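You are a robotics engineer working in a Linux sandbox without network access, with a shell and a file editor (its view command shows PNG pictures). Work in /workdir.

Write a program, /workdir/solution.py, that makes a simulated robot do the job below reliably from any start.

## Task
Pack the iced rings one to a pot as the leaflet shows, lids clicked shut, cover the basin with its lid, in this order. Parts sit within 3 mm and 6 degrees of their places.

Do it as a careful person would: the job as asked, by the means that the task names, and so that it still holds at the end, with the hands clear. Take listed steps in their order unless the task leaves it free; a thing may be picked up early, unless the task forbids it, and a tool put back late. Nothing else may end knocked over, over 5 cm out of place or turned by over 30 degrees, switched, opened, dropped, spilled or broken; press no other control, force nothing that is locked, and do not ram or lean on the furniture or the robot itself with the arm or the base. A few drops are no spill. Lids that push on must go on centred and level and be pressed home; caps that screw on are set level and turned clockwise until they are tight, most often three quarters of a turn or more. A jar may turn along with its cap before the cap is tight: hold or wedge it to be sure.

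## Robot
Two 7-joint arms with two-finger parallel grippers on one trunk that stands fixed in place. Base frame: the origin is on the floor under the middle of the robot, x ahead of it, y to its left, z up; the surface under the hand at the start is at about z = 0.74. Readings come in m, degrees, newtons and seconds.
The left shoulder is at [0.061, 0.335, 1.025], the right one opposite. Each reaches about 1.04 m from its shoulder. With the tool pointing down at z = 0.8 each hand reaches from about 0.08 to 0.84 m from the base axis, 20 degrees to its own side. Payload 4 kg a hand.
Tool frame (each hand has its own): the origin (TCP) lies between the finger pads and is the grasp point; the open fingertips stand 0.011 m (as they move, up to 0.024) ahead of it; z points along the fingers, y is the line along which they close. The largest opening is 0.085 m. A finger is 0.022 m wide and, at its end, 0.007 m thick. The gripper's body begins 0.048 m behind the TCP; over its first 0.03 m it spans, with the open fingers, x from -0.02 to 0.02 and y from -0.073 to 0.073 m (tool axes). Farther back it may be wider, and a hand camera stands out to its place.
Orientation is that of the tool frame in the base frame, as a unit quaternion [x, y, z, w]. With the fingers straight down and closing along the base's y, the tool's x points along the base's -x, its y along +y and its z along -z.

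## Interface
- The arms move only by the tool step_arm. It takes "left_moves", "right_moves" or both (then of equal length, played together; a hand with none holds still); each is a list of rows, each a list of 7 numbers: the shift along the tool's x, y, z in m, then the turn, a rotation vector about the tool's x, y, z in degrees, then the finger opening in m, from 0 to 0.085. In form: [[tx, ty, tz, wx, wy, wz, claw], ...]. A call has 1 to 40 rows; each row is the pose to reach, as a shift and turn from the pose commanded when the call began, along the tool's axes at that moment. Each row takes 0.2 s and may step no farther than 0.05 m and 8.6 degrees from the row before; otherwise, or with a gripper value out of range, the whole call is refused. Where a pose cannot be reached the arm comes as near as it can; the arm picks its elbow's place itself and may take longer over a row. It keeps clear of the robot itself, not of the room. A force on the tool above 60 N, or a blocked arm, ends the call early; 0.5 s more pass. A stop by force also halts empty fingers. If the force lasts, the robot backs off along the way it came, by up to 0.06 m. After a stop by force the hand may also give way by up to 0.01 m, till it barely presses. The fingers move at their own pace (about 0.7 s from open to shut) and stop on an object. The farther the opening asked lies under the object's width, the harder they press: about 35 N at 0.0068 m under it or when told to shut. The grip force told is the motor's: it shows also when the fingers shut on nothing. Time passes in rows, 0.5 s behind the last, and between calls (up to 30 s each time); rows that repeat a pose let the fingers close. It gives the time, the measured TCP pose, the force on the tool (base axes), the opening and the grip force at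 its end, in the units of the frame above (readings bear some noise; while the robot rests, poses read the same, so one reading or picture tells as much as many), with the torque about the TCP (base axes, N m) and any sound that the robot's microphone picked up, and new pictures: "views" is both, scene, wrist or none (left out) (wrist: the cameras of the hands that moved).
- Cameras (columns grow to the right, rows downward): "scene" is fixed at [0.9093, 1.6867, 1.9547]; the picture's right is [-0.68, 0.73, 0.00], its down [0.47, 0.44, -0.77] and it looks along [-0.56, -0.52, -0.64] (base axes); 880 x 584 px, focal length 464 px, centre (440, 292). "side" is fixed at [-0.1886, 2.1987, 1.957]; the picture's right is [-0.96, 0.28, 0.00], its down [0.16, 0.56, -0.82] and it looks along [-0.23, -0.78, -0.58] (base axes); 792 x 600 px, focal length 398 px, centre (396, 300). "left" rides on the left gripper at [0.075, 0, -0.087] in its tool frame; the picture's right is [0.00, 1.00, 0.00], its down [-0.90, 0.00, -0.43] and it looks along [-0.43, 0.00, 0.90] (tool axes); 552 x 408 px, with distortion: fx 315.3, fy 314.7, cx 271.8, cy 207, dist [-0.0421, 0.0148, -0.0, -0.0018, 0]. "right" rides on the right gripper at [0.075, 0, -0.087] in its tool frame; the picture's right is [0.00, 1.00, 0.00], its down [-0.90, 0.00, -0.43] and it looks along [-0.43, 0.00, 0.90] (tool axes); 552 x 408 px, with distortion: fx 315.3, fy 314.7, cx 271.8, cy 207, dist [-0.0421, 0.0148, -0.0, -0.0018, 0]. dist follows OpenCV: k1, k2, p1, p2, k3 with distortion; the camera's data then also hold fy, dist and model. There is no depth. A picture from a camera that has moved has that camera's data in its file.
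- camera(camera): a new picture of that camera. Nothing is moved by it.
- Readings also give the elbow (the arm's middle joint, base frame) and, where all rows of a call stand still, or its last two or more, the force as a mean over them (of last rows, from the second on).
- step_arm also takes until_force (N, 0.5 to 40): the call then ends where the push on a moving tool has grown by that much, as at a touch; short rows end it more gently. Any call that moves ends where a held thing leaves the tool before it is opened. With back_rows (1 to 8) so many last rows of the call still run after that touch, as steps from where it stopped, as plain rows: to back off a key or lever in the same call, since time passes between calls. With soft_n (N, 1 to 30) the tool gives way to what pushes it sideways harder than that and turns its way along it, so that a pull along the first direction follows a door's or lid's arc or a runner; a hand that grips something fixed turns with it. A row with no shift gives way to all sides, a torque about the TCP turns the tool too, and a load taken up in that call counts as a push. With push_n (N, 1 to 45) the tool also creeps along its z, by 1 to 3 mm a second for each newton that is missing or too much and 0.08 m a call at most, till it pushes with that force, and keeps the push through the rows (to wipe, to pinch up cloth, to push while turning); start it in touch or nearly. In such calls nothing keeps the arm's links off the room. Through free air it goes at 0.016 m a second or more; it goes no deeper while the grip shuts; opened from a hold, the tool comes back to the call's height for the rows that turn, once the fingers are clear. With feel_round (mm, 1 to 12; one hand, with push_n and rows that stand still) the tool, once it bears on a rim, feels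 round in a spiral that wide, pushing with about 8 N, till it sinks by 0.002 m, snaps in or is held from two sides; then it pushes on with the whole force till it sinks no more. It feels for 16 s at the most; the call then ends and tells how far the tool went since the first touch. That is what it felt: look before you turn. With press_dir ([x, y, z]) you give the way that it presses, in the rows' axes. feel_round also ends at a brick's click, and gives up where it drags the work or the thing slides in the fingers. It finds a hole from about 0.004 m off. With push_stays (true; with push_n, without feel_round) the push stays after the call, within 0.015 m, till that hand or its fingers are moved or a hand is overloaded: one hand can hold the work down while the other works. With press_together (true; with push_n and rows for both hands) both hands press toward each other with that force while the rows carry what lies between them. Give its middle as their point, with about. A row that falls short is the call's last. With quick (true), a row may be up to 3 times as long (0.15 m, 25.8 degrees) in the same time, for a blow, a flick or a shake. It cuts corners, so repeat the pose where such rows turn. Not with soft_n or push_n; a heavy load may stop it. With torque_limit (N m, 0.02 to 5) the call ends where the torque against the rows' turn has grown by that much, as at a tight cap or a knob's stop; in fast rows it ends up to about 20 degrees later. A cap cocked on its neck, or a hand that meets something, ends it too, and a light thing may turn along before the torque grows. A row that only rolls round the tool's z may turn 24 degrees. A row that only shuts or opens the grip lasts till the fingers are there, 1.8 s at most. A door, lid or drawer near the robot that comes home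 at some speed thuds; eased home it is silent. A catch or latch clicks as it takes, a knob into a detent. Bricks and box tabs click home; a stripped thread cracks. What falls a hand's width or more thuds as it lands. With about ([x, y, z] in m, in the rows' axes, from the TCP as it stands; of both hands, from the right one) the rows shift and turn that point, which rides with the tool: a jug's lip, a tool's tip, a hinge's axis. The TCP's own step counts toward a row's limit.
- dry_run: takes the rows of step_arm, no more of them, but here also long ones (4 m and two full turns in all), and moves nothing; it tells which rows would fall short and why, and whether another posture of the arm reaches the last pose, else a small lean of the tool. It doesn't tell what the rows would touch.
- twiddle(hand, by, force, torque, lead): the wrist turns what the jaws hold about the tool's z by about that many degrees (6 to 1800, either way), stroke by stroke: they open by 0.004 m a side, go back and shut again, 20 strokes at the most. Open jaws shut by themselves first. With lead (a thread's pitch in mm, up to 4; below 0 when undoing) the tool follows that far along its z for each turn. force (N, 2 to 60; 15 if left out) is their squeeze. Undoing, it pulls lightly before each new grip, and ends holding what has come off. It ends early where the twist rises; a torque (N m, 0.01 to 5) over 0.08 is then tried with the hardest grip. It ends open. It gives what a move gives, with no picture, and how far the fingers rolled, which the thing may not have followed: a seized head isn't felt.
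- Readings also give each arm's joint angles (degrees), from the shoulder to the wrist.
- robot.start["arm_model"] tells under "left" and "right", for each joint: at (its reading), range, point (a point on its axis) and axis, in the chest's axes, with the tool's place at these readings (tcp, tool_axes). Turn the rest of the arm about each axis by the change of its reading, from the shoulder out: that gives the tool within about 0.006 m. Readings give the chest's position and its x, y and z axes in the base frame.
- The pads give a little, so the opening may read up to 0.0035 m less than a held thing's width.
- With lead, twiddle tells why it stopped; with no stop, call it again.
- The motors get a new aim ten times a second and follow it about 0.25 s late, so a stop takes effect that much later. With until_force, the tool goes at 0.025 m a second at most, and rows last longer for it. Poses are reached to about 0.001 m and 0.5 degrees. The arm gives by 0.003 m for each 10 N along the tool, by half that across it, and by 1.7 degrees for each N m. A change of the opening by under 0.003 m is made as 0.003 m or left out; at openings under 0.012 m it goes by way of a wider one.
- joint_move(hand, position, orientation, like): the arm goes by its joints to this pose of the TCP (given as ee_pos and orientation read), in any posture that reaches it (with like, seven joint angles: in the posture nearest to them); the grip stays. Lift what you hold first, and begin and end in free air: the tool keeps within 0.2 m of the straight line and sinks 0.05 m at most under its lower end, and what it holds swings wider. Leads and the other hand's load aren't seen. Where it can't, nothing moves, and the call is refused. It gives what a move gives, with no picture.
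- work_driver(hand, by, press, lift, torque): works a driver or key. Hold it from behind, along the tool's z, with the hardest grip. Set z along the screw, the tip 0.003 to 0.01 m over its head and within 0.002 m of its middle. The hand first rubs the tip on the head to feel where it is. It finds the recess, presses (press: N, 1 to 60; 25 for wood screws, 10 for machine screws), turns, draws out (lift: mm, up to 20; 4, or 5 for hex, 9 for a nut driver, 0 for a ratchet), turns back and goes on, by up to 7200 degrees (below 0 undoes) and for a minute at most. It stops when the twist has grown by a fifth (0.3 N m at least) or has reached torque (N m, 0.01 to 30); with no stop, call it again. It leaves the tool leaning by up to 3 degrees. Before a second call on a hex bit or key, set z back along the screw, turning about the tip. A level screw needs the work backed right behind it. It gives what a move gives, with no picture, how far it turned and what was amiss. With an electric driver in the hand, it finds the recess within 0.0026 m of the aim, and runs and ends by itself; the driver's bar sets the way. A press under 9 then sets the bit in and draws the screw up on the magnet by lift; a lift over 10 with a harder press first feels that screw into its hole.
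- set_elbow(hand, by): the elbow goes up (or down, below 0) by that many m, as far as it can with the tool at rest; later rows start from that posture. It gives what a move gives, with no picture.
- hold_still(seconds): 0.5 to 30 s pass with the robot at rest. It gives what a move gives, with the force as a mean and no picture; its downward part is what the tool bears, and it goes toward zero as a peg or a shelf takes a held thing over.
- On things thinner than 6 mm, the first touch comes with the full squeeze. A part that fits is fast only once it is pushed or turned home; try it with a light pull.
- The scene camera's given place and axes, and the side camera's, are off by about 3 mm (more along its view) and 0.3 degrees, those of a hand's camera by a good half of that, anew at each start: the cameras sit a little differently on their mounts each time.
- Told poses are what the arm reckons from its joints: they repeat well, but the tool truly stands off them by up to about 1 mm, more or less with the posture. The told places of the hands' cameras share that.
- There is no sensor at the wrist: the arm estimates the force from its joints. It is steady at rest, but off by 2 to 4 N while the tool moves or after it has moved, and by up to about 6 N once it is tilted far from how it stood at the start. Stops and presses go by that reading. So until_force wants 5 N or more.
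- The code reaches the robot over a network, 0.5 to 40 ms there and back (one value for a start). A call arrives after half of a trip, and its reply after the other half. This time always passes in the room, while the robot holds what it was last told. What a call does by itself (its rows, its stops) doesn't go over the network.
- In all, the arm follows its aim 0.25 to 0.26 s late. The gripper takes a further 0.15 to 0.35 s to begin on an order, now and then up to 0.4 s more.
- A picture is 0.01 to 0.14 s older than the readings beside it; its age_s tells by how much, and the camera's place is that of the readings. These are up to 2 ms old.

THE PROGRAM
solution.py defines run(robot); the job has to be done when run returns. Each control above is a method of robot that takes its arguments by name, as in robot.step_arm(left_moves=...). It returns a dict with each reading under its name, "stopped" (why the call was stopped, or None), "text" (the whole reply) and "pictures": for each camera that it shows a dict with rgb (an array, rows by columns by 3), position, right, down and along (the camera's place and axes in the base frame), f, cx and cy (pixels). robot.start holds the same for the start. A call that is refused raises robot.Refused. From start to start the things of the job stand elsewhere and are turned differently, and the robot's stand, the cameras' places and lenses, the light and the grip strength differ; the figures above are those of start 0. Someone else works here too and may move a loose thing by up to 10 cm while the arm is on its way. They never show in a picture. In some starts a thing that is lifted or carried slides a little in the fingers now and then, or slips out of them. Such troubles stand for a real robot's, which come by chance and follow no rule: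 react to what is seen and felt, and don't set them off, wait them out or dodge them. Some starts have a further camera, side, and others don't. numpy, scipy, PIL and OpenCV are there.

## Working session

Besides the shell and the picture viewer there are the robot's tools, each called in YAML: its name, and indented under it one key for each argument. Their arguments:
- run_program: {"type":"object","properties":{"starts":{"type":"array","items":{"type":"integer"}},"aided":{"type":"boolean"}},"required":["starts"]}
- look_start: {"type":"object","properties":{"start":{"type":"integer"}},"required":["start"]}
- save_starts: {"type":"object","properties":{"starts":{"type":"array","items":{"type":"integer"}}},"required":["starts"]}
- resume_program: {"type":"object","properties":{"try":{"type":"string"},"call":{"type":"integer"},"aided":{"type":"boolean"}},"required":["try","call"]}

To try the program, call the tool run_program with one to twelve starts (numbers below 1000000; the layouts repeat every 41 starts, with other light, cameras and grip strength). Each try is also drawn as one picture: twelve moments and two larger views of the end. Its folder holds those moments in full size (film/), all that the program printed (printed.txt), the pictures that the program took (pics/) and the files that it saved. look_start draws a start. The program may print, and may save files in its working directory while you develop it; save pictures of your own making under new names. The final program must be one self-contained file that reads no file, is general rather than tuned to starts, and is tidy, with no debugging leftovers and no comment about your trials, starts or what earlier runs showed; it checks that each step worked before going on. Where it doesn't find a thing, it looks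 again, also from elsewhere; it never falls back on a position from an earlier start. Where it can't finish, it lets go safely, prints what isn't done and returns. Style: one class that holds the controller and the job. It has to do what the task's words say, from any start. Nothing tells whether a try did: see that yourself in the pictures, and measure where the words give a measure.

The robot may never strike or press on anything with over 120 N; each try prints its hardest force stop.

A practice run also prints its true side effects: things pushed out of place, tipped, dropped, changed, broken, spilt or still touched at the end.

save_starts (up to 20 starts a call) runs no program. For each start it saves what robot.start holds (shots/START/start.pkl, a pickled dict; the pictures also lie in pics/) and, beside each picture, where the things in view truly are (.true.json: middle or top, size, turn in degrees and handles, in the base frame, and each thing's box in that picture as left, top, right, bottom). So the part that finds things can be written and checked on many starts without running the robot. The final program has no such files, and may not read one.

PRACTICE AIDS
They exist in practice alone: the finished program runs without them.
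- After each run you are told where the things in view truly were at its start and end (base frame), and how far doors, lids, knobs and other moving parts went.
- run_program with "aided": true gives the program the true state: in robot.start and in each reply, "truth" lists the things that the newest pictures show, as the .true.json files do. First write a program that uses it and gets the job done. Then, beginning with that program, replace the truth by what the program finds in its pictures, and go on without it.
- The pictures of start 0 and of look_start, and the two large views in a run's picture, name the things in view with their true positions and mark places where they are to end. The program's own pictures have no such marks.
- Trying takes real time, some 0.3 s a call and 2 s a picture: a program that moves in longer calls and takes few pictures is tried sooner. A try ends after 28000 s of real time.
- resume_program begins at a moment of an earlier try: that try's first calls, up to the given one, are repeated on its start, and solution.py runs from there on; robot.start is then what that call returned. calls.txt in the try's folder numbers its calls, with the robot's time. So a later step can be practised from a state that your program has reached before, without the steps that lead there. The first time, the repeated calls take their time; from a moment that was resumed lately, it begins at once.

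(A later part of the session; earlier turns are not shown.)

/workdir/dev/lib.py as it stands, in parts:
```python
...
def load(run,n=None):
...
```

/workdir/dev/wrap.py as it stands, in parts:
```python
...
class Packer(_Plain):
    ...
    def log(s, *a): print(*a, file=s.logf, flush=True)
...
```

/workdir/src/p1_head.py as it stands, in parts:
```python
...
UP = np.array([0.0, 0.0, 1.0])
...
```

```bash
cd /workdir; grep -vE "^   view|notice" runs/028_start38/log.txt | sed -E "s/\['stops so far: [0-9]+'\]//; s/ +/ /g" | cut -c1-260 | sed -n 1,90p
```

```text
===== set the sign up 0
 903.3 r park>travel n14 p [ 0.5791 -0.0006 1.0499] y25 pi10 e [-0.9 -0.6 -0.1] 0.1 F [-0.2, -0.2, -1.7] w 0.0707 0.1 q [ 62 49 77 58 -53 93 20] ey -0.05 
 unfold left [-14 6 -3 93 -2 71 12] [-14 6 -3 93 -2 71 12] 0.7 None
 unfold right [ 62 49 77 58 -53 93 20] [ 81 30 100 93 -33 82 20] 2.4 None
 910.5 r again>set_sign>take_sign>overlook>travel n16 p [ 0.6625 -0.249 0.8631] y4 pi45 e [-0.8 -1.2 -0.7] 0.5 F [-2.2, 1.3, -1.1] w 0.0853 0.0 q [ 50 52 62 118 -124 40 98] ey -0.08 
 fit SIGN spot ok sup 1.00 sh 1.00 [ 0.7343 -0.2428 0.8038] y4.2 d [ 0.1 -0.4 -0.2] err [-0.7 0.2] top 0.804 tilt 0
 fit SIGN_FACE take_sign ok sup 1.00 sh 1.00 [ 0.7342 -0.243 0.804 ] y4.2 d [-0.1 -0.1 0. ] err [-0.8 0. ] top 0.804 tilt 0
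 plan right sign [ 0.734 -0.243] yaw 4 pitch 52 clear 19.3 t 0.0
 912.6 r again>set_sign>take_sign>travel n7 p [ 0.7277 -0.2439 0.8476] y4 pi52 e [-0.5 -0.5 -0.4] 0.1 F [-2.3, 0.3, -1.5] w 0.0853 0.2 q [ 47 62 63 112 -138 44 102] ey -0.06 
 914.8 r again>set_sign>take_sign>take>lower n8 p [ 0.7279 -0.2439 0.8346] y4 pi52 e [-0.3 -0.5 -0.1] 0.1 F [-1.7, 1.3, -1.2] w 0.0853 0.0 q [ 47 64 62 112 -140 46 102] ey -0.06 
 fit SIGN take ok sup 1.00 sh 1.00 [ 0.7345 -0.2428 0.804 ] y4.2 d [0.3 0.2 0. ] err [-0.5 0.2] top 0.804 tilt 0
 918.5 r again>set_sign>take_sign>take>seize>lower n15 p [ 0.7284 -0.244 0.7923] y4 pi52 e [-0.1 -0.7 -0.4] 0.2 F [-2.4, 0.4, -0.3] w 0.0853 0.1 q [ 47 70 61 111 -146 48 104] ey -0.05 
 920.2 r again>set_sign>take_sign>take>seize n3 p [ 0.7284 -0.244 0.7923] y4 pi52 e [-0.1 -0.4 -0.2] 0.1 F [-2.4, 0.5, -0.3] w 0.0701 7.2 q [ 47 70 61 111 -146 48 104] ey -0.05 
 921.8 r again>set_sign>take_sign>rise n5 p [ 0.7284 -0.2434 0.8171] y4 pi52 e [-0. 0.3 -0.3] 0.1 F [-1.2, 1.3, -1.7] w 0.0701 8.0 q [ 47 66 61 111 -142 46 103] ey -0.05 
DROP sign [0.69 0.02 0.878]
 926.3 r again>set_sign>insert_sign>travel>drop n2 p [0.6767 0.058 0.8673] y-1 pi52 e [ 0. -0.2 -0.2] 0.0 F [-0.3, 0.1, -1.7] w 0.0815 0.1 q [ 68 56 40 87 -137 -12 85] ey -0.01 
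!!!! RuntimeError('the load has left the fingers')
 927.4 r recover n3 p [0.6767 0.058 0.8674] y-1 pi52 e [ 0. -0.1 -0. ] 0.0 F [-0.4, 0.1, -1.7] w 0.0853 0.0 q [ 68 56 40 87 -137 -12 85] ey -0.01 
 928.8 r recover>travel n4 p [0.6767 0.058 0.8674] y-1 pi52 e [ 0. -0.1 -0. ] 0.0 F [-0.4, 0.0, -1.7] w 0.0853 0.0 q [ 68 56 40 87 -137 -12 85] ey -0.01 
 932.2 r park>travel n14 p [ 0.5802 -0.0001 1.0495] y25 pi10 e [ 0.2 -0.1 -0.5] 0.1 F [-0.8, 0.8, -1.1] w 0.0853 0.0 q [ 16 41 -40 54 -151 -82 157] ey -0.26 
 unfold left [-14 6 -3 93 -2 71 12] [-14 6 -3 93 -2 71 12] 0.8 None
 unfold right [ 16 41 -40 54 -151 -82 157] [ 81 29 98 93 -32 82 18] 12.0 None
 949.8 r again>set_sign>inspect>overlook>travel n21 p [0.6917 0.029 0.8477] y30 pi33 e [-0.9 0.1 -0.3] 0.2 F [-2.7, -0.3, -1.4] w 0.0853 0.0 q [ 57 58 55 82 -78 41 53] ey -0.03 
 fit BOARD still_there ok sup 1.00 sh 0.55 [0.6657 0.0589 0.757 ] y-0.8 d [ 0.4 -0.3 0. ] err [-0.3 -0.1] top 0.757 tilt 0
 fit SIGN_FACE slotted NO sup 0.00 sh 1.00 [0.7428 0.0569 0.807 ] y-0.8 d [-1. -1. 0.] 
 fit SIGN_FACE slotted NO sup 0.00 sh 1.00 [0.7479 0.0566 0.8068] y-0.8 d [-0.1 -1.2 0. ] 
 fit SIGN_FACE slotted NO sup 0.00 sh 1.00 [0.7376 0.06 0.8068] y-0.8 d [-1.9 2. 0. ] 
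 952.1 r again>set_sign>trace_sign>trace>sight>overlook>travel n8 p [0.6368 0.0298 0.9129] y32 pi25 e [-0.8 0.5 -0.2] 0.3 F [-1.8, -0.4, -1.0] w 0.0853 0.1 q [ 63 52 63 80 -64 55 42] ey -0.03 
 954.9 r again>set_sign>trace_sign>trace>sight>overlook>travel n11 p [0.6148 0.049 0.8483] y8 pi45 e [-0.1 -0.2 0.3] 0.6 F [-2.2, -1.3, -1.8] w 0.0853 0.0 q [ 81 61 63 99 -87 19 32] ey 0.04 
 958.5 r again>set_sign>trace_sign>trace>sight>overlook>travel n15 p [0.6643 0.0345 0.8479] y52 pi12 e [-0.4 0.1 -0.1] 0.3 F [-1.7, -0.2, -1.0] w 0.0853 0.0 q [ 48 64 55 55 -57 72 48] ey -0.05 
 SCAN 4 sign 0.58 [0.65 0.042 0.783] tilt 2 off 37 err [ 0. -0. -1.] true tilt 91 t 19
 979.9 r again>set_sign>trace_sign>trace>sight>overlook>travel n9 p [0.6043 0.0125 0.9304] y33 pi25 e [-0.7 -0.4 -0.4] 0.2 F [-0.3, 2.4, -1.3] w 0.0853 0.1 q [ 66 48 64 87 -62 55 44] ey -0.04 
 982.7 r again>set_sign>trace_sign>trace>sight>overlook>travel n11 p [0.5823 0.0322 0.8479] y8 pi45 e [ 0.1 -0.4 -0.1] 0.2 F [-1.2, -1.3, -1.1] w 0.0853 0.1 q [ 84 58 60 107 -99 15 45] ey 0.03 
 986.3 r again>set_sign>trace_sign>trace>sight>overlook>travel n15 p [0.6321 0.0185 0.8632] y52 pi12 e [0. 0.3 0.3] 0.2 F [-1.8, 0.6, -0.5] w 0.0853 0.0 q [ 52 59 56 65 -56 70 53] ey -0.05 
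 SCAN 7 sign 0.61 [0.65 0.042 0.783] tilt 2 off 0 err [-0. -0. -1.] true tilt 91 t 18
 plan right sign [0.66 0.042] yaw 0 pitch 45 clear 7.9 t 0.1
1008.4 r again>set_sign>regrip_sign>travel n17 p [0.656 0.0418 0.8482] y0 pi45 e [-0.2 0. 0.2] 0.2 F [-2.6, -0.2, -1.2] w 0.0853 0.0 q [ 80 69 71 90 -74 27 8] ey 0.06 
1012.7 r again>set_sign>regrip_sign>seize>lower n18 p [0.6558 0.0424 0.7959] y0 pi45 e [-0.4 0.6 0.2] 0.2 F [-0.9, 0.8, -1.5] w 0.0853 0.1 q [ 78 73 66 91 -81 22 12] ey 0.06 
1014.4 r again>set_sign>regrip_sign>seize n3 p [0.6558 0.0425 0.796 ] y0 pi45 e [-0.3 0.5 0.2] 0.1 F [-1.0, 0.7, -1.3] w 0.0701 7.5 q [ 78 73 66 91 -81 22 12] ey 0.06 
1016.0 r again>set_sign>regrip_sign>rise n5 p [0.6562 0.0422 0.8209] y0 pi45 e [ 0.2 -0. 0. ] 0.1 F [-3.0, 0.8, -1.8] w 0.0701 7.1 q [ 79 71 68 91 -77 24 10] ey 0.06 
1019.7 r again>set_sign>regrip_sign>put_back>travel>engage>park>travel n16 p [ 0.5802 -0.0003 1.0499] y25 pi10 e [ 0.2 -0.3 -0.1] 0.2 F [-3.0, 0.1, -1.2] w 0.0701 7.9 q [ 60 47 71 57 -48 90 18] ey -0.06 
 unfold left [-14 6 -3 93 -2 71 12] [-14 6 -3 93 -2 71 12] 0.8 None
 unfold right [ 60 47 71 57 -48 90 18] [ 81 29 99 93 -32 82 19] 2.3 None
1026.6 r again>set_sign>regrip_sign>put_back>travel n16 p [ 0.6593 -0.2149 0.869 ] y-25 pi43 e [0.5 1.6 0.4] 0.2 F [-2.9, 1.0, -1.1] w 0.0701 7.6 q [ 68 64 76 106 -76 28 11] ey 0.02 
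1033.9 r again>set_sign>regrip_sign>put_back>lower n33 p [ 0.6596 -0.2154 0.7629] y-25 pi44 e [0.8 1.1 3.2] 0.2 F [-1.8, 1.4, 4.0] w 0.0701 8.2 q [ 64 73 64 106 -100 19 28] ey 0.03 
1035.9 r again>set_sign>regrip_sign>put_back>release n3 p [ 0.6594 -0.2154 0.7629] y-25 pi44 e [-0.2 0. 0. ] 0.0 F [-2.0, 0.1, -1.0] w 0.0853 0.1 q [ 64 73 64 106 -100 19 28] ey 0.03 
1037.9 r again>set_sign>regrip_sign>put_back>release>rise n7 p [ 0.6592 -0.2164 0.8051] y-25 pi44 e [-0.3 -1. -2.8] 0.0 F [-1.4, 1.6, -2.6] w 0.0853 0.1 q [ 65 67 66 107 -89 20 21] ey 0.02 
1041.5 r again>set_sign>trace_sign>trace>sight>overlook>travel n15 p [ 0.6006 -0.2243 0.9128] y12 pi25 e [-0.2 0.3 -0.3] 0.3 F [-2.2, 0.0, -3.2] w 0.0853 0.0 q [ 53 40 67 107 -65 45 56] ey -0.12 
1044.5 r again>set_sign>trace_sign>trace>sight>overlook>travel n11 p [ 0.5868 -0.1978 0.8486] y-13 pi45 e [0.3 0.1 0.6] 0.3 F [-2.6, 0.3, 0.3] w 0.0853 0.0 q [ 74 58 69 124 -122 23 67] ey 0.01 
1048.0 r again>set_sign>trace_sign>trace>sight>overlook>travel n15 p [ 0.6279 -0.2295 0.8477] y31 pi12 e [-0. -0.2 -0.3] 0.5 F [-0.8, -1.5, -1.2] w 0.0853 0.2 q [ 40 52 60 90 -60 62 67] ey -0.12 
 SCAN 11 sign 0.84 [ 0.654 -0.212 0.744] tilt 2 off 2 err [-0. 1. -1.] true tilt 90 t 19
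 plan right sign [ 0.672 -0.221] yaw -25 pitch 65 clear 16.5 t 0.0
1071.3 r again>set_sign>regrip_sign>travel n19 p [ 0.6628 -0.2164 0.8476] y-24 pi65 e [ 0.1 0. -0.4] 0.5 F [-1.9, 1.4, -1.1] w 0.0853 0.0 q [ 76 80 73 114 -148 12 66] ey 0.07 
1077.6 r again>set_sign>regrip_sign>seize>lower n28 p [ 0.6627 -0.2162 0.7599] y-25 pi65 e [0. 0.2 0.1] 0.3 F [-0.3, 1.1, -0.9] w 0.0853 0.1 q [ 76 94 70 110 -154 13 57] ey 0.08 
1079.3 r again>set_sign>regrip_sign>seize n3 p [ 0.6627 -0.2164 0.7607] y-25 pi65 e [ 0. -0.1 0.8] 0.2 F [-0.6, 1.2, 0.8] w 0.0701 8.0 q [ 76 94 70 110 -154 13 58] ey 0.08 
1080.9 r again>set_sign>regrip_sign>rise n5 p [ 0.6628 -0.216 0.7849] y-25 pi65 e [ 0.1 0.4 -0.3] 0.1 F [-1.1, 2.2, -0.1] w 0.0701 7.7 q [ 76 90 71 111 -152 13 58] ey 0.08 
1087.5 r again>set_sign>regrip_sign>put_back>travel n30 p [ 0.4596 -0.2525 0.8935] y-25 pi-38 e [-0.4 0.6 -0.1] 0.3 F [-0.8, -0.4, 0.2] w 0.0701 7.9 q [ -24 58 -52 75 -164 -92 130] ey -0.48 
1091.2 r again>set_sign>regrip_sign>put_back>lower n39 p [ 0.4614 -0.2451 0.879 ] y-24 pi-37 e [ 1.4 8. 116.3] 2.0 F [-1.5, -0.3, 0.1] w 0.0701 8.1 q [ -23 59 -52 75 -162 -90 130] ey -0.48 ['the right upper arm leant on something, up to 66 N', 'hardest press o
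!!!! RuntimeError('the right hand was stopped')
1095.4 r recover>travel>engage>park>travel n18 p [ 0.5796 -0.0002 1.05 ] y25 pi10 e [-0.4 -0.2 0. ] 0.3 F [-0.9, 1.3, -2.5] w 0.0701 7.7 q [ 10 47 -63 55 -134 -88 148] ey -0.29 ['hardest press of base, trunk or arm so far: 65 N', 'stops so far: 1']
 unfold left [-14 6 -3 93 -2 71 12] [-14 6 -3 93 -2 71 12] 0.7 None
1099.3 r recover>travel>engage>unfold>unfold n13 p [ 0.4603 -0.2196 1.0902] y0 pi10 e [0.3 0.4 0.2] 0.4 F [-0.6, -0.1, -0.2] w 0.0701 7.6 q [ -37 21 -76 90 -153 -78 139] ey -0.42 ['hardest press of base, trunk or arm so far: 65 N', 'stops so far: 1']
 unfold right [ 10 47 -63 55 -134 -88 148] [ -37 21 -76 90 -153 -78 139] 3.2 None
1102.8 r recover>travel n15 p [ 0.4612 -0.2453 0.8789] y-23 pi-37 e [-0.2 -0.2 -0.1] 0.3 F [-1.5, 0.4, 0.9] w 0.0701 7.4 q [ -24 60 -54 76 -161 -90 128] ey -0.49 ['hardest press of base, trunk or arm so far: 65 N', 'stops so far: 1']
!!!! RuntimeError('the place of the sign is out of reach')
1107.0 r recover>travel>engage>park>travel n18 p [0.5808 0. 1.0498] y25 pi10 e [ 0.8 0. -0.2] 0.2 F [-3.1, -0.4, -1.8] w 0.0701 7.3 q [ 10 47 -61 54 -134 -88 149] ey -0.28 ['hardest press of base, trunk or arm so far: 65 N', 'stops so far: 1']
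 unfold left [-14 6 -3 93 -2 71 12] [-14 6 -3 93 -2 71 12] 0.7 None
1110.9 r recover>travel>engage>unfold>unfold n13 p [ 0.4603 -0.2202 1.0898] y-0 pi10 e [ 0.3 -0.2 -0.2] 0.3 F [-1.3, -0.1, -1.3] w 0.0701 7.5 q [ -36 19 -72 90 -156 -76 141] ey -0.42 ['hardest press of base, trunk or arm so far: 65 N', 'stops so far: 1']
 unfold right [ 10 47 -61 54 -134 -88 149] [ -36 19 -72 90 -156 -76 141] 3.2 None
1114.4 r recover>travel n15 p [ 0.4611 -0.2449 0.8789] y-23 pi-37 e [-0.2 0.3 -0.1] 0.2 F [-2.3, -1.3, 0.4] w 0.0701 7.7 q [ -23 60 -53 75 -162 -90 130] ey -0.48 ['hardest press of base, trunk or arm so far: 65 N', 'stops so far: 1']
!!!! RuntimeError('the place of the sign is out of reach')
1118.6 r recover>travel>engage>park>travel n18 p [ 0.5807 -0.0001 1.0502] y25 pi10 e [ 0.7 -0.1 0.2] 0.3 F [-1.6, 0.1, -1.3] w 0.0701 7.8 q [ 10 47 -60 54 -136 -88 150] ey -0.28 ['hardest press of base, trunk or arm so far: 65 N', 'stops so far: 1']
 unfold left [-14 6 -3 93 -2 71 12] [-14 6 -3 93 -2 71 12] 0.7 None
1122.5 r recover>travel>engage>unfold>unfold n13 p [ 0.4607 -0.2199 1.0902] y-0 pi10 e [0.7 0.1 0.2] 0.4 F [-1.1, 1.0, 0.4] w 0.0701 7.0 q [ -34 18 -70 90 -156 -76 142] ey -0.41 ['hardest press of base, trunk or arm so far: 65 N', 'stops so far: 1']
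 unfold right [ 10 47 -60 54 -136 -88 150] [ -34 18 -70 90 -156 -76 142] 3.2 None
1126.1 r recover>travel n15 p [ 0.4614 -0.245 0.8788] y-23 pi-36 e [ 0.2 0.1 -0.1] 0.4 F [-0.5, -0.4, 0.4] w 0.0701 7.7 q [ -24 60 -54 76 -161 -90 129] ey -0.48 ['hardest press of base, trunk or arm so far: 65 N', 'stops so far: 1']
!!!! RuntimeError('the place of the sign is out of reach')
1130.0 r recover>travel>engage>park>travel n17 p [ 0.5804 -0.0005 1.0506] y25 pi10 e [ 0.4 -0.5 0.6] 0.2 F [0.2, 0.7, -1.0] w 0.0701 7.7 q [ 10 47 -61 54 -135 -88 149] ey -0.28 ['hardest press of base, trunk or arm so far: 65 N', 'stops so far: 1']
 unfold left [-14 6 -3 93 -2 71 12] [-14 6 -3 93 -2 71 12] 0.8 None
1133.9 r recover>travel>engage>unfold>unfold n13 p [ 0.4605 -0.2199 1.0898] y0 pi10 e [ 0.5 0.1 -0.2] 0.3 F [-2.0, 0.3, -1.9] w 0.0701 7.7 q [ -36 20 -73 90 -155 -77 141] ey -0.42 ['hardest press of base, trunk or arm so far: 65 N', 'stops so far: 1']
 unfold right [ 10 47 -61 54 -135 -88 149] [ -36 20 -73 90 -155 -77 141] 3.1 None
1137.5 r recover>travel n15 p [ 0.4611 -0.2442 0.8783] y-23 pi-37 e [-0.2 0.8 -0.6] 0.2 F [-2.6, -0.2, 2.1] w 0.0701 7.4 q [ -24 60 -53 76 -162 -90 129] ey -0.48 ['hardest press of base, trunk or arm so far: 65 N', 'stops so far: 1']
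!!!! RuntimeError('the place of the sign is out of reach')
1141.4 r recover>travel>engage>park>travel n17 p [0.5805 0.0001 1.0506] y25 pi10 e [0.5 0.1 0.6] 0.3 F [-1.9, -1.7, -1.0] w 0.0701 7.8 q [ 11 46 -59 54 -136 -87 150] ey -0.28 ['hardest press of base, trunk or arm so far: 65 N', 'stops so far: 1']
 unfold left [-14 6 -3 93 -2 71 12] [-14 6 -3 93 -2 71 12] 0.8 None
1145.4 r recover>travel>engage>unfold>unfold n13 p [ 0.4604 -0.2201 1.0902] y-0 pi10 e [ 0.4 -0.1 0.2] 0.2 F [-0.6, 1.0, -1.7] w 0.0701 7.6 q [ -35 18 -71 90 -156 -76 142] ey -0.41 ['hardest press of base, trunk or arm so far: 65 N', 'stops so far: 1']
 unfold right [ 11 46 -59 54 -136 -87 150] [ -35 18 -71 90 -156 -76 142] 3.2 None
1148.9 r recover>travel n15 p [ 0.4617 -0.2447 0.8784] y-23 pi-37 e [ 0.5 0. -0.2] 0.2 F [-3.4, 0.4, -1.3] w 0.0701 7.5 q [ -24 60 -55 76 -160 -90 128] ey -0.48 ['hardest press of base, trunk or arm so far: 65 N', 'stops so far: 1']
!!!! RuntimeError('the place of the sign is out of reach')
1152.8 r recover>travel>engage>park>travel n17 p [ 0.5802 -0.0004 1.0501] y25 pi10 e [ 0.2 -0.4 0.1] 0.2 F [-1.7, -1.7, -1.8] w 0.0701 7.6 q [ 10 47 -62 54 -134 -88 149] ey -0.28 ['hardest press of base, trunk or arm so far: 65 N', 'stops so far: 1']
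```

View /workdir/runs/028_start38/film.png

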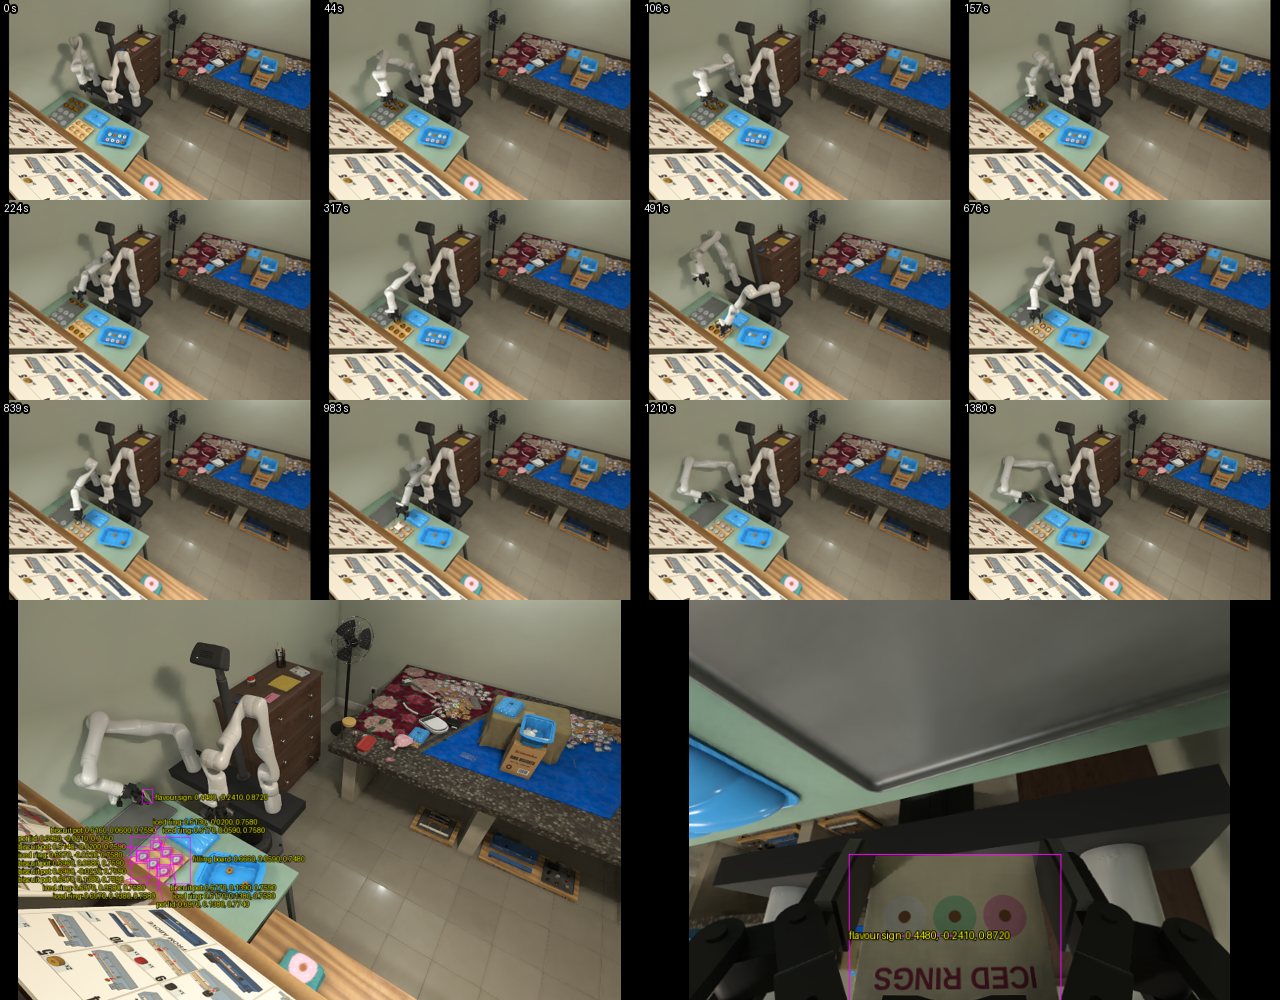

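```bash
cd /workdir; python3 - <<'E'
import pickle,glob
d=pickle.load(open(sorted(glob.glob('shots/*/start.pkl'))[0],'rb'))
for j in d['arm_model']['right']['joints'] if 'joints' in d['arm_model']['right'] else d['arm_model']['right']: print(j)
E
grep -n -i "refus" runs/028_start38/calls.txt | head -3; sed -n 355,366p runs/028_start38/calls.txt | cut -c1-250
for r in runs/025_*; do echo $r $(sed -n '/===== set the sign/,/===== clear/p' $r/log.txt | grep -E "insert_sign>lower|park>travel|unfold right" | sed -E 's/.* q (\[[^]]*\]) ey ([-0-9.]*).*/\1 \2/' | tail -n +3| head -4 | tr '\n' ' '); done
```

```text
at
range
point
axis
slides
tcp
tool_axes
355 1048.0 s step_arm
356 1071.3 s step_arm
357 1077.6 s step_arm
358 1079.3 s step_arm
359 1080.9 s step_arm
360 1087.5 s step_arm
361 1091.2 s step_arm
362 1095.4 s step_arm
363 1096.1 s joint_move
364 1099.3 s step_arm
365 1102.8 s step_arm
366 1107.0 s step_arm
runs/025_start36 [ 37 76 -1 39 -120 -34 100] -0.09 [ 15 42 -46 55 -147 -83 154] -0.27 unfold right [ 15 42 -46 55 -147 -83 154] [ 19 7 2 92 3 72 -18] 9.9 None
runs/025_start37 [ 68 68 52 97 -150 10 91] 0.03 [ 17 40 -38 56 -153 -81 157] -0.26 unfold right [ 17 40 -38 56 -153 -81 157] [ 21 7 5 92 2 72 -17] 10.1 None [-66 15 -69 92 15 72 -4] 0.43
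runs/025_start38 [ 61 67 37 77 -136 -10 83] 0.01 [ 16 42 -42 55 -149 -82 156] -0.26 unfold right [ 16 42 -42 55 -149 -82 156] [ 18 7 1 92 3 72 -18] 9.8 None
runs/025_start39 [ 61 68 48 88 -138 6 83] 0.01 [ 16 41 -41 54 -150 -82 156] -0.26 unfold right [ 16 41 -41 54 -150 -82 156] [ 19 7 2 92 3 72 -18] 11.5 None
runs/025_start54 [ 62 67 47 88 -150 5 95] 0.01 [ 17 41 -38 55 -152 -82 157] -0.26 unfold right [ 17 41 -38 55 -152 -82 157] [ 81 29 99 93 -32 82 19] 11.4 None [ 60 47 70 58 -47 89 18] -0.07
runs/025_start55 [ 65 68 32 70 -135 -18 82] 0.02 [ 15 42 -45 54 -147 -83 155] -0.26 unfold right [ 15 42 -45 54 -147 -83 155] [ 19 7 2 92 3 72 -18] 10.5 None [-135 -18 -101 92 -23 77 36] 0.23
runs/025_start56 [ 39 77 1 38 -122 -34 101] -0.08 [ 15 42 -44 55 -148 -82 155] -0.27 unfold right [ 15 42 -44 55 -148 -82 155] [ 80 29 98 93 -32 82 19] 9.0 None [ 60 47 70 58 -47 90 18] -0.06
runs/025_start57 [ 49 70 18 55 -131 -28 90] -0.03 [ 15 42 -43 55 -149 -83 156] -0.26 unfold right [ 15 42 -43 55 -149 -83 156] [ 16 7 -2 92 4 72 -19] 15.2 None [-42 8 -35 92 4 71 6] 0.37
runs/025_start58 [ 60 67 39 79 -137 -7 83] 0.0 [ 15 42 -42 55 -150 -82 156] -0.26 unfold right [ 15 42 -42 55 -150 -82 156] [ 20 7 3 91 3 72 -18] 12.7 None
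runs/025_start59 [ 41 70 16 58 -123 -19 90] -0.08 [ 14 42 -45 56 -148 -82 155] -0.27 unfold right [ 14 42 -45 56 -148 -82 155] [ 18 7 1 92 3 72 -18] 11.9 None [-29 6 -20 93 0 71 10] 0.36
runs/025_start60 [ 51 67 42 82 -143 6 95] -0.03 [ 15 42 -44 54 -148 -83 155] -0.26 unfold right [ 15 42 -44 54 -148 -83 155] [ 21 7 4 92 2 72 -17] 10.9 None
runs/025_start61 [ 41 69 23 61 -132 -13 95] -0.07 [ 15 42 -44 55 -148 -83 155] -0.26 unfold right [ 15 42 -44 55 -148 -83 155] [ 81 29 99 93 -32 82 19] 10.8 None [ 60 47 70 58 -47 90 18] -0.07
```

```bash
cd /workdir; python3 - <<'E'
import pickle,glob
d=pickle.load(open(sorted(glob.glob('shots/*/start.pkl'))[0],'rb'))
for k,v in d['arm_model']['right'].items(): print(k,v)
E
```

```text
at [44.38, 21.37, -1.24, 87.68, 0.48, 70.96, 134.32]
range [[-175.0, 175.0], [-126.0, 126.0], [-175.0, 175.0], [2.0, 145.0], [-175.0, 175.0], [-117.0, 117.0], [-175.0, 175.0]]
point [[0.06, -0.33, -0.1284], [0.0638, -0.3338, 0.0], [0.123, -0.2848, 0.1959], [0.1732, -0.2267, 0.3919], [0.3063, -0.0812, 0.3239], [0.3761, -0.0095, 0.2893], [0.376, -0.0094, 0.1219]]
axis [[0.0, 0.0, 1.0], [-0.6995, 0.7147, 0.0], [-0.2604, -0.2549, -0.9313], [-0.7137, 0.7004, 0.0079], [-0.6603, -0.6764, 0.3264], [-0.7156, 0.6985, 0.0], [0.0001, 0.0002, 1.0]]
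slides [False, False, False, False, False, False, False]
tcp [0.376, -0.0094, -0.0202]
tool_axes [[-1.0, -0.0002, 0.0001], [-0.0002, 1.0, -0.0002], [-0.0001, -0.0002, -1.0]]
```

```bash
cd /workdir; cat > solution.py <<'E'
import numpy as np
from scipy.spatial.transform import Rotation as R
def q(yaw,pitch): return (R.from_euler("ZY",[yaw,-pitch],degrees=True)*R.from_matrix(np.diag([1,-1,-1.]))).as_quat().tolist()
def run(robot):
    IN=[80,31,101,93,-34,83,21]; UP=[0,15,0,100,0,55,0]
    print(robot.start["right_joint angles"], robot.start["right_ee_pos"])
    for p,y,pi,like in (((.46,-.22,1.09),0,10,IN),((.46,-.22,1.09),0,10,UP),((.58,0,1.05),25,10,IN),((.58,0,1.05),25,40,IN),((.46,-.22,1.09),0,10,IN)):
        try:
            d=robot.joint_move(hand="right",position=list(p),orientation=q(y,pi),like=like); print(p,y,pi,like,"->",d["right_joint angles"],d["time_s"],d["stopped"])
        except robot.Refused as e: print(p,y,pi,like,"refused",e)
E
```

```text
(no output)
```

resume_program:
  try: "028_start38"
  call: 363

```text
start 38: the program ran to its end; ended at 1096 s after 5 calls; force stops 0; side effects: pot sign is still touched; picture: runs/029_start38/film.png
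truly, at the start (base frame, m): filling board middle [0.666, 0.059, 0.748], turned -91.0 degrees; biscuit pot middle [0.429, -0.179, 0.756], turned -86.0 degrees; iced ring middle [0.554, 0.479, 0.75], turned 21.0 degrees; biscuit pot middle [0.436, -0.265, 0.756], turned -86.0 degrees; iced ring middle [0.536, 0.36, 0.75], turned 71.0 degrees; biscuit pot middle [0.442, -0.351, 0.756], turned -86.0 degrees; iced ring middle [0.573, 0.43, 0.75], turned 121.0 degrees; biscuit pot middle [0.504, -0.188, 0.756], turned -155.0 degrees; iced ring middle [0.479, 0.505, 0.75], turned 171.0 degrees; biscuit pot middle [0.514, -0.259, 0.756], turned -86.0 degrees; iced ring middle [0.592, 0.382, 0.75], turned -139.0 degrees; biscuit pot middle [0.521, -0.345, 0.756], turned -86.0 degrees; iced ring middle [0.498, 0.457, 0.75], turned -89.0 degrees; flavour sign middle [0.735, -0.243, 0.774], turned -86.0 degrees; pot lid middle [0.587, -0.168, 0.752], turned -86.0 degrees; pot lid middle [0.593, -0.253, 0.752], turned -86.0 degrees
truly, at the end (base frame, m): filling board middle [0.666, 0.059, 0.748], turned -91.0 degrees; biscuit pot middle [0.617, 0.139, 0.759], turned -27.0 degrees; iced ring middle [0.617, 0.059, 0.758], turned 1.0 degrees; biscuit pot middle [0.616, 0.06, 0.759], turned -107.0 degrees; iced ring middle [0.697, 0.058, 0.758], turned 131.0 degrees; biscuit pot middle [0.614, -0.02, 0.759], turned -25.0 degrees; iced ring middle [0.617, 0.138, 0.758], turned 84.0 degrees; biscuit pot middle [0.696, 0.058, 0.759], turned -156.0 degrees; iced ring middle [0.697, -0.022, 0.758], turned 92.0 degrees; biscuit pot middle [0.696, -0.022, 0.759], turned -67.0 degrees; iced ring middle [0.697, 0.138, 0.758], turned -121.0 degrees; biscuit pot middle [0.697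, 0.138, 0.759], turned -46.0 degrees; iced ring middle [0.613, -0.02, 0.758], turned -136.0 degrees; flavour sign middle [0.564, -0.008, 1.049], turned -65.0 degrees; pot lid middle [0.696, -0.021, 0.775], turned -87.0 degrees; pot lid middle [0.697, 0.138, 0.774], turned -59.0 degrees
[9.8, 47.3, -62.6, 54.8, -133.5, -87.9, 148.4] [0.5798, -0.0001, 1.0499]
(0.46, -0.22, 1.09) 0 10 [80, 31, 101, 93, -34, 83, 21] refused it found no way there; nothing moved
(0.46, -0.22, 1.09) 0 10 [0, 15, 0, 100, 0, 55, 0] refused it found no way there; nothing moved
(0.58, 0, 1.05) 25 10 [80, 31, 101, 93, -34, 83, 21] refused it found no way there; nothing moved
(0.58, 0, 1.05) 25 40 [80, 31, 101, 93, -34, 83, 21] refused it found no way there; nothing moved
(0.46, -0.22, 1.09) 0 10 [80, 31, 101, 93, -34, 83, 21] refused it found no way there; nothing moved
```

```bash
cd /workdir; python3 - <<'E'
import glob,re,numpy as np
rows=[]
for r in sorted(glob.glob('runs/02[2-5]_*')):
    last={}
    for l in open(r+'/log.txt'):
        m=re.match(r'\s*[\d.]+ ([lr]) (\S+) .* q \[([^]]*)\]',l)
        if not m: continue
        h,who,q=m.group(1),m.group(2),list(map(int,m.group(3).split()))
        if h in last and (q[5]<0)!=(last[h][1][5]<0) or (h in last and 'park' in who and last[h][1][5]<30): rows.append((h,last[h][0].split('>')[0]+'..'+last[h][0].split('>')[-1],who.split('>')[0]+'..'+'>'.join(who.split('>')[-2:]),last[h][1][5],q[5]))
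        last[h]=(who,q)
from collections import defaultdict
D=defaultdict(list)
for h,a,b,x,y in rows: D[h,a,b].append((x,y))
for k,v in D.items(): print(k,len(v),v[:14])
E
```

```text
('r', 'calibrate..travel', 'calibrate..overlook>travel') 34 [(58, -18), (52, -26), (32, -46), (50, -37), (57, -24), (50, -40), (57, -24), (50, -40), (60, -16), (31, -32), (57, -24), (52, -29), (59, -19), (57, -24)]
('r', 'calibrate..travel', 'park..park>travel') 34 [(-18, -74), (-26, -75), (-46, -75), (-36, -73), (-22, -73), (-39, -75), (-25, -74), (-38, -74), (-13, -74), (-34, -73), (-22, -83), (-29, -83), (-18, -83), (-25, -84)]
('l', 'calibrate..travel', 'calibrate..overlook>travel') 44 [(32, -8), (-8, 24), (25, -18), (38, -2), (-2, 28), (32, -7), (-7, 25), (31, -10), (-10, 23), (27, -16), (-16, 23), (31, -10), (-10, 24), (31, -10)]
('l', 'calibrate..travel', 'park..park>travel') 34 [(16, 72), (5, 72), (25, 72), (18, 72), (15, 72), (26, 71), (26, 72), (29, 72), (8, 72), (15, 72), (14, 72), (20, 72), (11, 73), (28, 72)]
('r', 'park..travel', 'survey..overlook>travel') 34 [(-74, 64), (-75, 70), (-75, 73), (-73, 69), (-73, 66), (-75, 68), (-74, 65), (-74, 69), (-74, 66), (-73, 71), (-83, 65), (-83, 67), (-83, 69), (-84, 65)]
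('r', 'set_pot..rise', 'park..park>travel') 9 [(27, 74), (29, 86), (27, 85), (3, -84), (15, 83), (29, 85), (28, 84), (-12, -83), (22, 85)]
('l', 'set_ring..travel', 'set_ring..fetch>travel') 12 [(11, -4), (27, -5), (16, -30), (16, -4), (16, -4), (23, -3), (20, -13), (20, -6), (19, -8), (11, -16), (11, -24), (12, -10)]
('l', 'set_ring..drag', 'park..park>travel') 33 [(-7, 72), (-9, 72), (-23, 72), (-6, 71), (23, 71), (16, 71), (25, 71), (-5, 71), (-43, -86), (22, 72), (12, 71), (20, 72), (20, 71), (6, 74)]
('l', 'set_ring..travel', 'set_ring..take>lower') 16 [(5, -5), (5, -2), (5, -2), (8, -2), (8, -2), (3, -4), (4, -4), (4, -5), (7, -4), (6, -2), (6, -5), (5, -6), (6, -5), (7, -2)]
('l', 'set_ring..take', 'set_ring..travel>drop') 6 [(-10, 16), (28, -1), (-5, 5), (20, -2), (-5, 10), (19, -29)]
('l', 'overlook..travel', 'overlook..overlook>travel') 68 [(15, -20), (-20, 35), (30, -5), (-5, 55), (13, -16), (-16, 30), (-41, 16), (16, -63), (19, -14), (-14, 40), (14, -19), (-19, 32), (32, -8), (-8, 57)]
('l', 'set_ring..lower', 'set_ring..take>lower') 4 [(2, -2), (0, -4), (1, -1), (2, -1)]
('l', 'overlook..travel', 'park..park>travel') 3 [(-63, -82), (-80, -100), (21, 71)]
('l', 'park..travel', 'set_ring..fetch>travel') 30 [(-82, 1), (-100, 28), (71, -4), (71, -13), (71, -23), (71, -15), (71, -2), (72, -8), (-82, 32), (-82, 24), (72, -3), (71, -10), (-86, 18), (72, -5)]
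('r', 'set_sign..drop', 'overlook..overlook>travel') 4 [(3, -34), (4, -33), (16, -44), (23, -44)]
('r', 'overlook..travel', 'overlook..overlook>travel') 45 [(-34, 1), (1, -62), (25, -36), (-36, 29), (-33, 8), (8, -68), (26, -36), (-36, 34), (-33, 11), (11, -60), (25, -33), (-33, 28), (32, -30), (-30, 38)]
('r', 'overlook..travel', 'park..park>travel') 10 [(-62, -75), (29, 72), (-68, -77), (-60, -77), (-83, -99), (28, 72), (-78, -94), (-80, -96), (-72, -82), (-79, -88)]
('l', 'calibrate..travel', 'calibrate..calibrate>travel') 4 [(-41, 5), (-36, 11), (-36, 10), (-40, 5)]
('r', 'set_pot..take', 'set_pot..line_up>travel') 1 [(46, -1)]
('r', 'park..travel', 'set_pot..overlook>travel') 2 [(-77, 30), (-83, 30)]
('l', 'set_ring..take', 'set_ring..line_up>travel') 5 [(16, -57), (31, -4), (7, -6), (-18, 2), (11, -31)]
('l', 'set_ring..drop', 'overlook..overlook>travel') 7 [(-4, 14), (-4, 32), (-13, 23), (-1, 25), (-6, 26), (-2, 30), (-29, 26)]
('l', 'set_ring..travel', 'set_ring..travel>drop') 3 [(-11, 6), (-14, 1), (-4, 13)]
('r', 'set_lid..travel', 'set_lid..fetch>travel') 1 [(15, -10)]
('r', 'set_lid..take', 'set_lid..line_up>travel') 1 [(-24, 13)]
('r', 'set_lid..press', 'park..park>travel') 27 [(23, 71), (26, 88), (-19, -84), (19, 86), (-3, -85), (16, 83), (-11, -84), (29, 85), (28, 87), (25, 87), (27, 88), (0, -83), (26, 85), (29, 87)]
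('r', 'set_sign..rise', 'set_sign..travel>drop') 4 [(38, -30), (47, -8), (36, -15), (54, -1)]
('r', 'recover..travel', 'park..park>travel') 36 [(-99, -99), (-100, -99), (-99, -99), (-99, -99), (-99, -99), (-99, -98), (-98, -99), (-10, 73), (-11, 72), (-3, 74), (25, 80), (6, 72), (25, 87), (28, 89)]
('l', 'set_ring..lower', 'set_ring..fetch>take') 1 [(-1, 0)]
('l', 'set_ring..travel', 'set_ring..line_up>travel') 13 [(-4, 6), (-6, 4), (-3, 7), (-1, 12), (-6, 3), (-13, 3), (-5, 12), (-8, 1), (-5, 9), (-8, 4), (-7, 9), (-16, 7), (-3, 7)]
('l', 'set_ring..rise', 'park..park>travel') 41 [(5, 71), (4, 72), (15, 72), (-10, -82), (-10, -82), (-16, 72), (-13, 72), (6, 72), (20, 72), (11, 72), (-4, 72), (-39, -82), (-14, 72), (3, 71)]
('l', 'set_ring..travel', 'set_ring..line_up>lower') 7 [(4, -1), (7, -2), (3, -1), (3, -6), (1, -4), (4, -2), (7, -11)]
('l', 'set_ring..release', 'set_ring..release>rise') 8 [(-2, 4), (-3, 6), (-2, 3), (-5, 2), (-6, 3), (-5, 0), (-3, 4), (-12, 6)]
('r', 'set_pot..lower', 'recover..put_back>travel') 2 [(46, -4), (42, -5)]
('r', 'recover..travel', 'recover..put_back>lower') 2 [(2, -21), (4, -16)]
('r', 'set_pot..take', 'set_pot..travel>drop') 1 [(40, -2)]
('r', 'set_pot..drop', 'overlook..overlook>travel') 1 [(-2, 15)]
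('l', 'set_cover..lower', 'set_cover..take>lower') 1 [(5, -1)]
('l', 'set_cover..take', 'set_cover..travel>drop') 1 [(-1, 16)]
('r', 'recover..rise', 'recover..recover>travel') 1 [(-6, 6)]
('r', 'set_lid..lower', 'recover..put_back>travel') 1 [(41, -6)]
('r', 'set_pot..travel', 'set_pot..park>travel') 14 [(24, 87), (24, 89), (24, 89), (25, 88), (24, 89), (25, 88), (27, 89), (28, 88), (28, 88), (28, 88), (22, 89), (18, 86), (21, 88), (21, 88)]
('l', 'set_ring..lower', 'set_ring..seize>lower') 11 [(1, -3), (1, -3), (1, -3), (1, -3), (0, -3), (1, -2), (1, -2), (3, -1), (2, -1), (0, -4), (2, -2)]
('l', 'set_ring..seize', 'set_ring..line_up>travel') 36 [(-3, 13), (-5, 9), (-8, 13), (17, -4), (-2, 6), (-3, 13), (41, -48), (-3, 22), (35, -1), (5, -36), (23, -46), (2, -23), (-3, 3), (-4, 10)]
('l', 'recover..travel', 'park..park>travel') 35 [(20, 71), (18, 71), (28, 71), (28, 71), (28, 71), (21, 72), (-33, 72), (22, 71), (24, 72), (14, 71), (-30, -78), (13, 72), (-34, 73), (11, 71)]
('r', 'set_pot..travel', 'set_pot..overlook>travel') 8 [(47, -17), (-17, 48), (22, -28), (-28, 35), (20, -24), (-24, 34), (16, -23), (-23, 30)]
('r', 'set_pot..travel', 'set_pot..retrieve>travel') 1 [(30, -1)]
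('r', 'set_pot..rise', 'set_pot..put_back>travel') 1 [(-9, 8)]
('r', 'set_pot..travel', 'set_pot..put_back>lower') 1 [(8, -9)]
('r', 'set_pot..release', 'set_pot..release>rise') 2 [(-9, 1), (0, -12)]
('r', 'set_pot..rise', 'set_pot..park>travel') 3 [(1, 82), (20, 86), (28, 88)]
('l', 'set_ring..travel', 'set_ring..park>travel') 33 [(22, 71), (22, 71), (22, 71), (22, 71), (22, 71), (22, 71), (23, 71), (17, 71), (11, 71), (13, 71), (11, 71), (13, 71), (13, 71), (20, 71)]
('l', 'set_ring..travel', 'set_ring..overlook>travel') 69 [(22, -14), (-14, 39), (22, -14), (-14, 39), (19, -18), (-18, 34), (13, -18), (-18, 32), (17, -20), (-20, 34), (22, -15), (-15, 42), (26, -14), (-14, 50)]
('l', 'set_ring..travel', 'set_ring..seize>lower') 1 [(4, -1)]
('l', 'set_ring..seize', 'set_ring..retrieve>rise') 1 [(-1, 1)]
('l', 'set_ring..travel', 'set_ring..retrieve>travel') 2 [(32, -17), (-31, 2)]
('l', 'set_ring..rise', 'set_ring..put_back>travel') 4 [(-25, 30), (44, -44), (4, -85), (60, -22)]
('l', 'set_ring..rise', 'set_ring..park>travel') 9 [(26, 71), (15, -72), (-47, -72), (10, 71), (12, 72), (-84, -83), (20, 71), (-26, 71), (2, 71)]
('r', 'set_ring..travel', 'set_ring..park>travel') 2 [(1, 78), (27, 87)]
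('l', 'set_ring..seize', 'set_ring..travel>drop') 2 [(-8, 11), (-2, 4)]
('l', 'park..travel', 'set_ring..overlook>travel') 1 [(-72, 56)]
('r', 'set_lid..seize', 'set_lid..line_up>travel') 2 [(45, -8), (58, -1)]
('r', 'park..travel', 'set_lid..fetch>travel') 7 [(-84, 35), (-85, 53), (-84, 17), (-83, 34), (-84, 63), (-84, 28), (-84, 22)]
('r', 'set_lid..travel', 'set_lid..line_up>travel') 6 [(14, -4), (0, -10), (13, -2), (16, -2), (2, -14), (-1, 16)]
('r', 'set_lid..travel', 'set_lid..line_up>lower') 3 [(-4, 10), (-2, 8), (-2, 12)]
('r', 'set_lid..release', 'set_lid..release>rise') 2 [(12, -1), (10, -1)]
('r', 'set_lid..rise', 'set_lid..set_lid>press') 2 [(-1, 3), (-1, 2)]
('r', 'set_lid..press', 'set_lid..set_lid>press') 5 [(14, -7), (11, -6), (-6, 0), (17, -8), (-8, 4)]
('r', 'set_sign..rise', 'set_sign..insert_sign>travel') 12 [(48, -9), (34, -27), (51, -8), (39, -16), (37, -32), (46, -13), (49, -22), (38, -32), (36, -28), (48, -9), (36, -18), (41, -12)]
('r', 'set_sign..rise', 'park..park>travel') 12 [(-10, -83), (-31, -83), (-18, -83), (-36, -83), (6, -81), (-13, -82), (2, -82), (-22, -83), (-32, -83), (-11, -82), (-22, -82), (1, -83)]
('r', 'park..travel', 'set_sign..overlook>travel') 5 [(-82, 41), (-82, 41), (-82, 39), (-82, 52), (-83, 49)]
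('r', 'set_sign..travel', 'park..park>travel') 1 [(27, 90)]
('r', 'set_lid..rise', 'set_lid..park>travel') 2 [(15, 82), (29, 90)]
('l', 'set_ring..travel', 'set_ring..put_back>lower') 1 [(7, -5)]
('r', 'set_pot..travel', 'set_pot..line_up>travel') 1 [(10, -6)]
('r', 'set_pot..travel', 'set_pot..line_up>lower') 1 [(-6, 10)]
('r', 'park..travel', 'set_pot..fetch>travel') 1 [(-84, 57)]
('l', 'set_ring..rise', 'set_ring..set_ring>drag') 7 [(-12, 7), (-11, 6), (4, -2), (-2, 4), (-2, 3), (6, -10), (-11, 9)]
('l', 'set_ring..drag', 'set_ring..set_ring>drag') 2 [(7, -12), (4, -2)]
('l', 'set_ring..lower', 'set_ring..take>seize') 1 [(-1, 0)]
('r', 'set_sign..travel', 'set_sign..insert_sign>travel') 3 [(3, -2), (3, -1), (5, -2)]
('r', 'set_sign..travel', 'set_sign..aim_sign>lower') 3 [(-2, 3), (-1, 4), (-2, 4)]
('l', 'set_ring..drag', 'set_ring..drag>lower') 1 [(2, -2)]
('l', 'set_ring..drag', 'set_ring..drag>rise') 1 [(-2, 2)]
('r', 'set_pot..seize', 'set_pot..line_up>travel') 1 [(47, -1)]
('r', 'set_pot..lower', 'set_pot..carry>lower') 1 [(-5, 0)]
```

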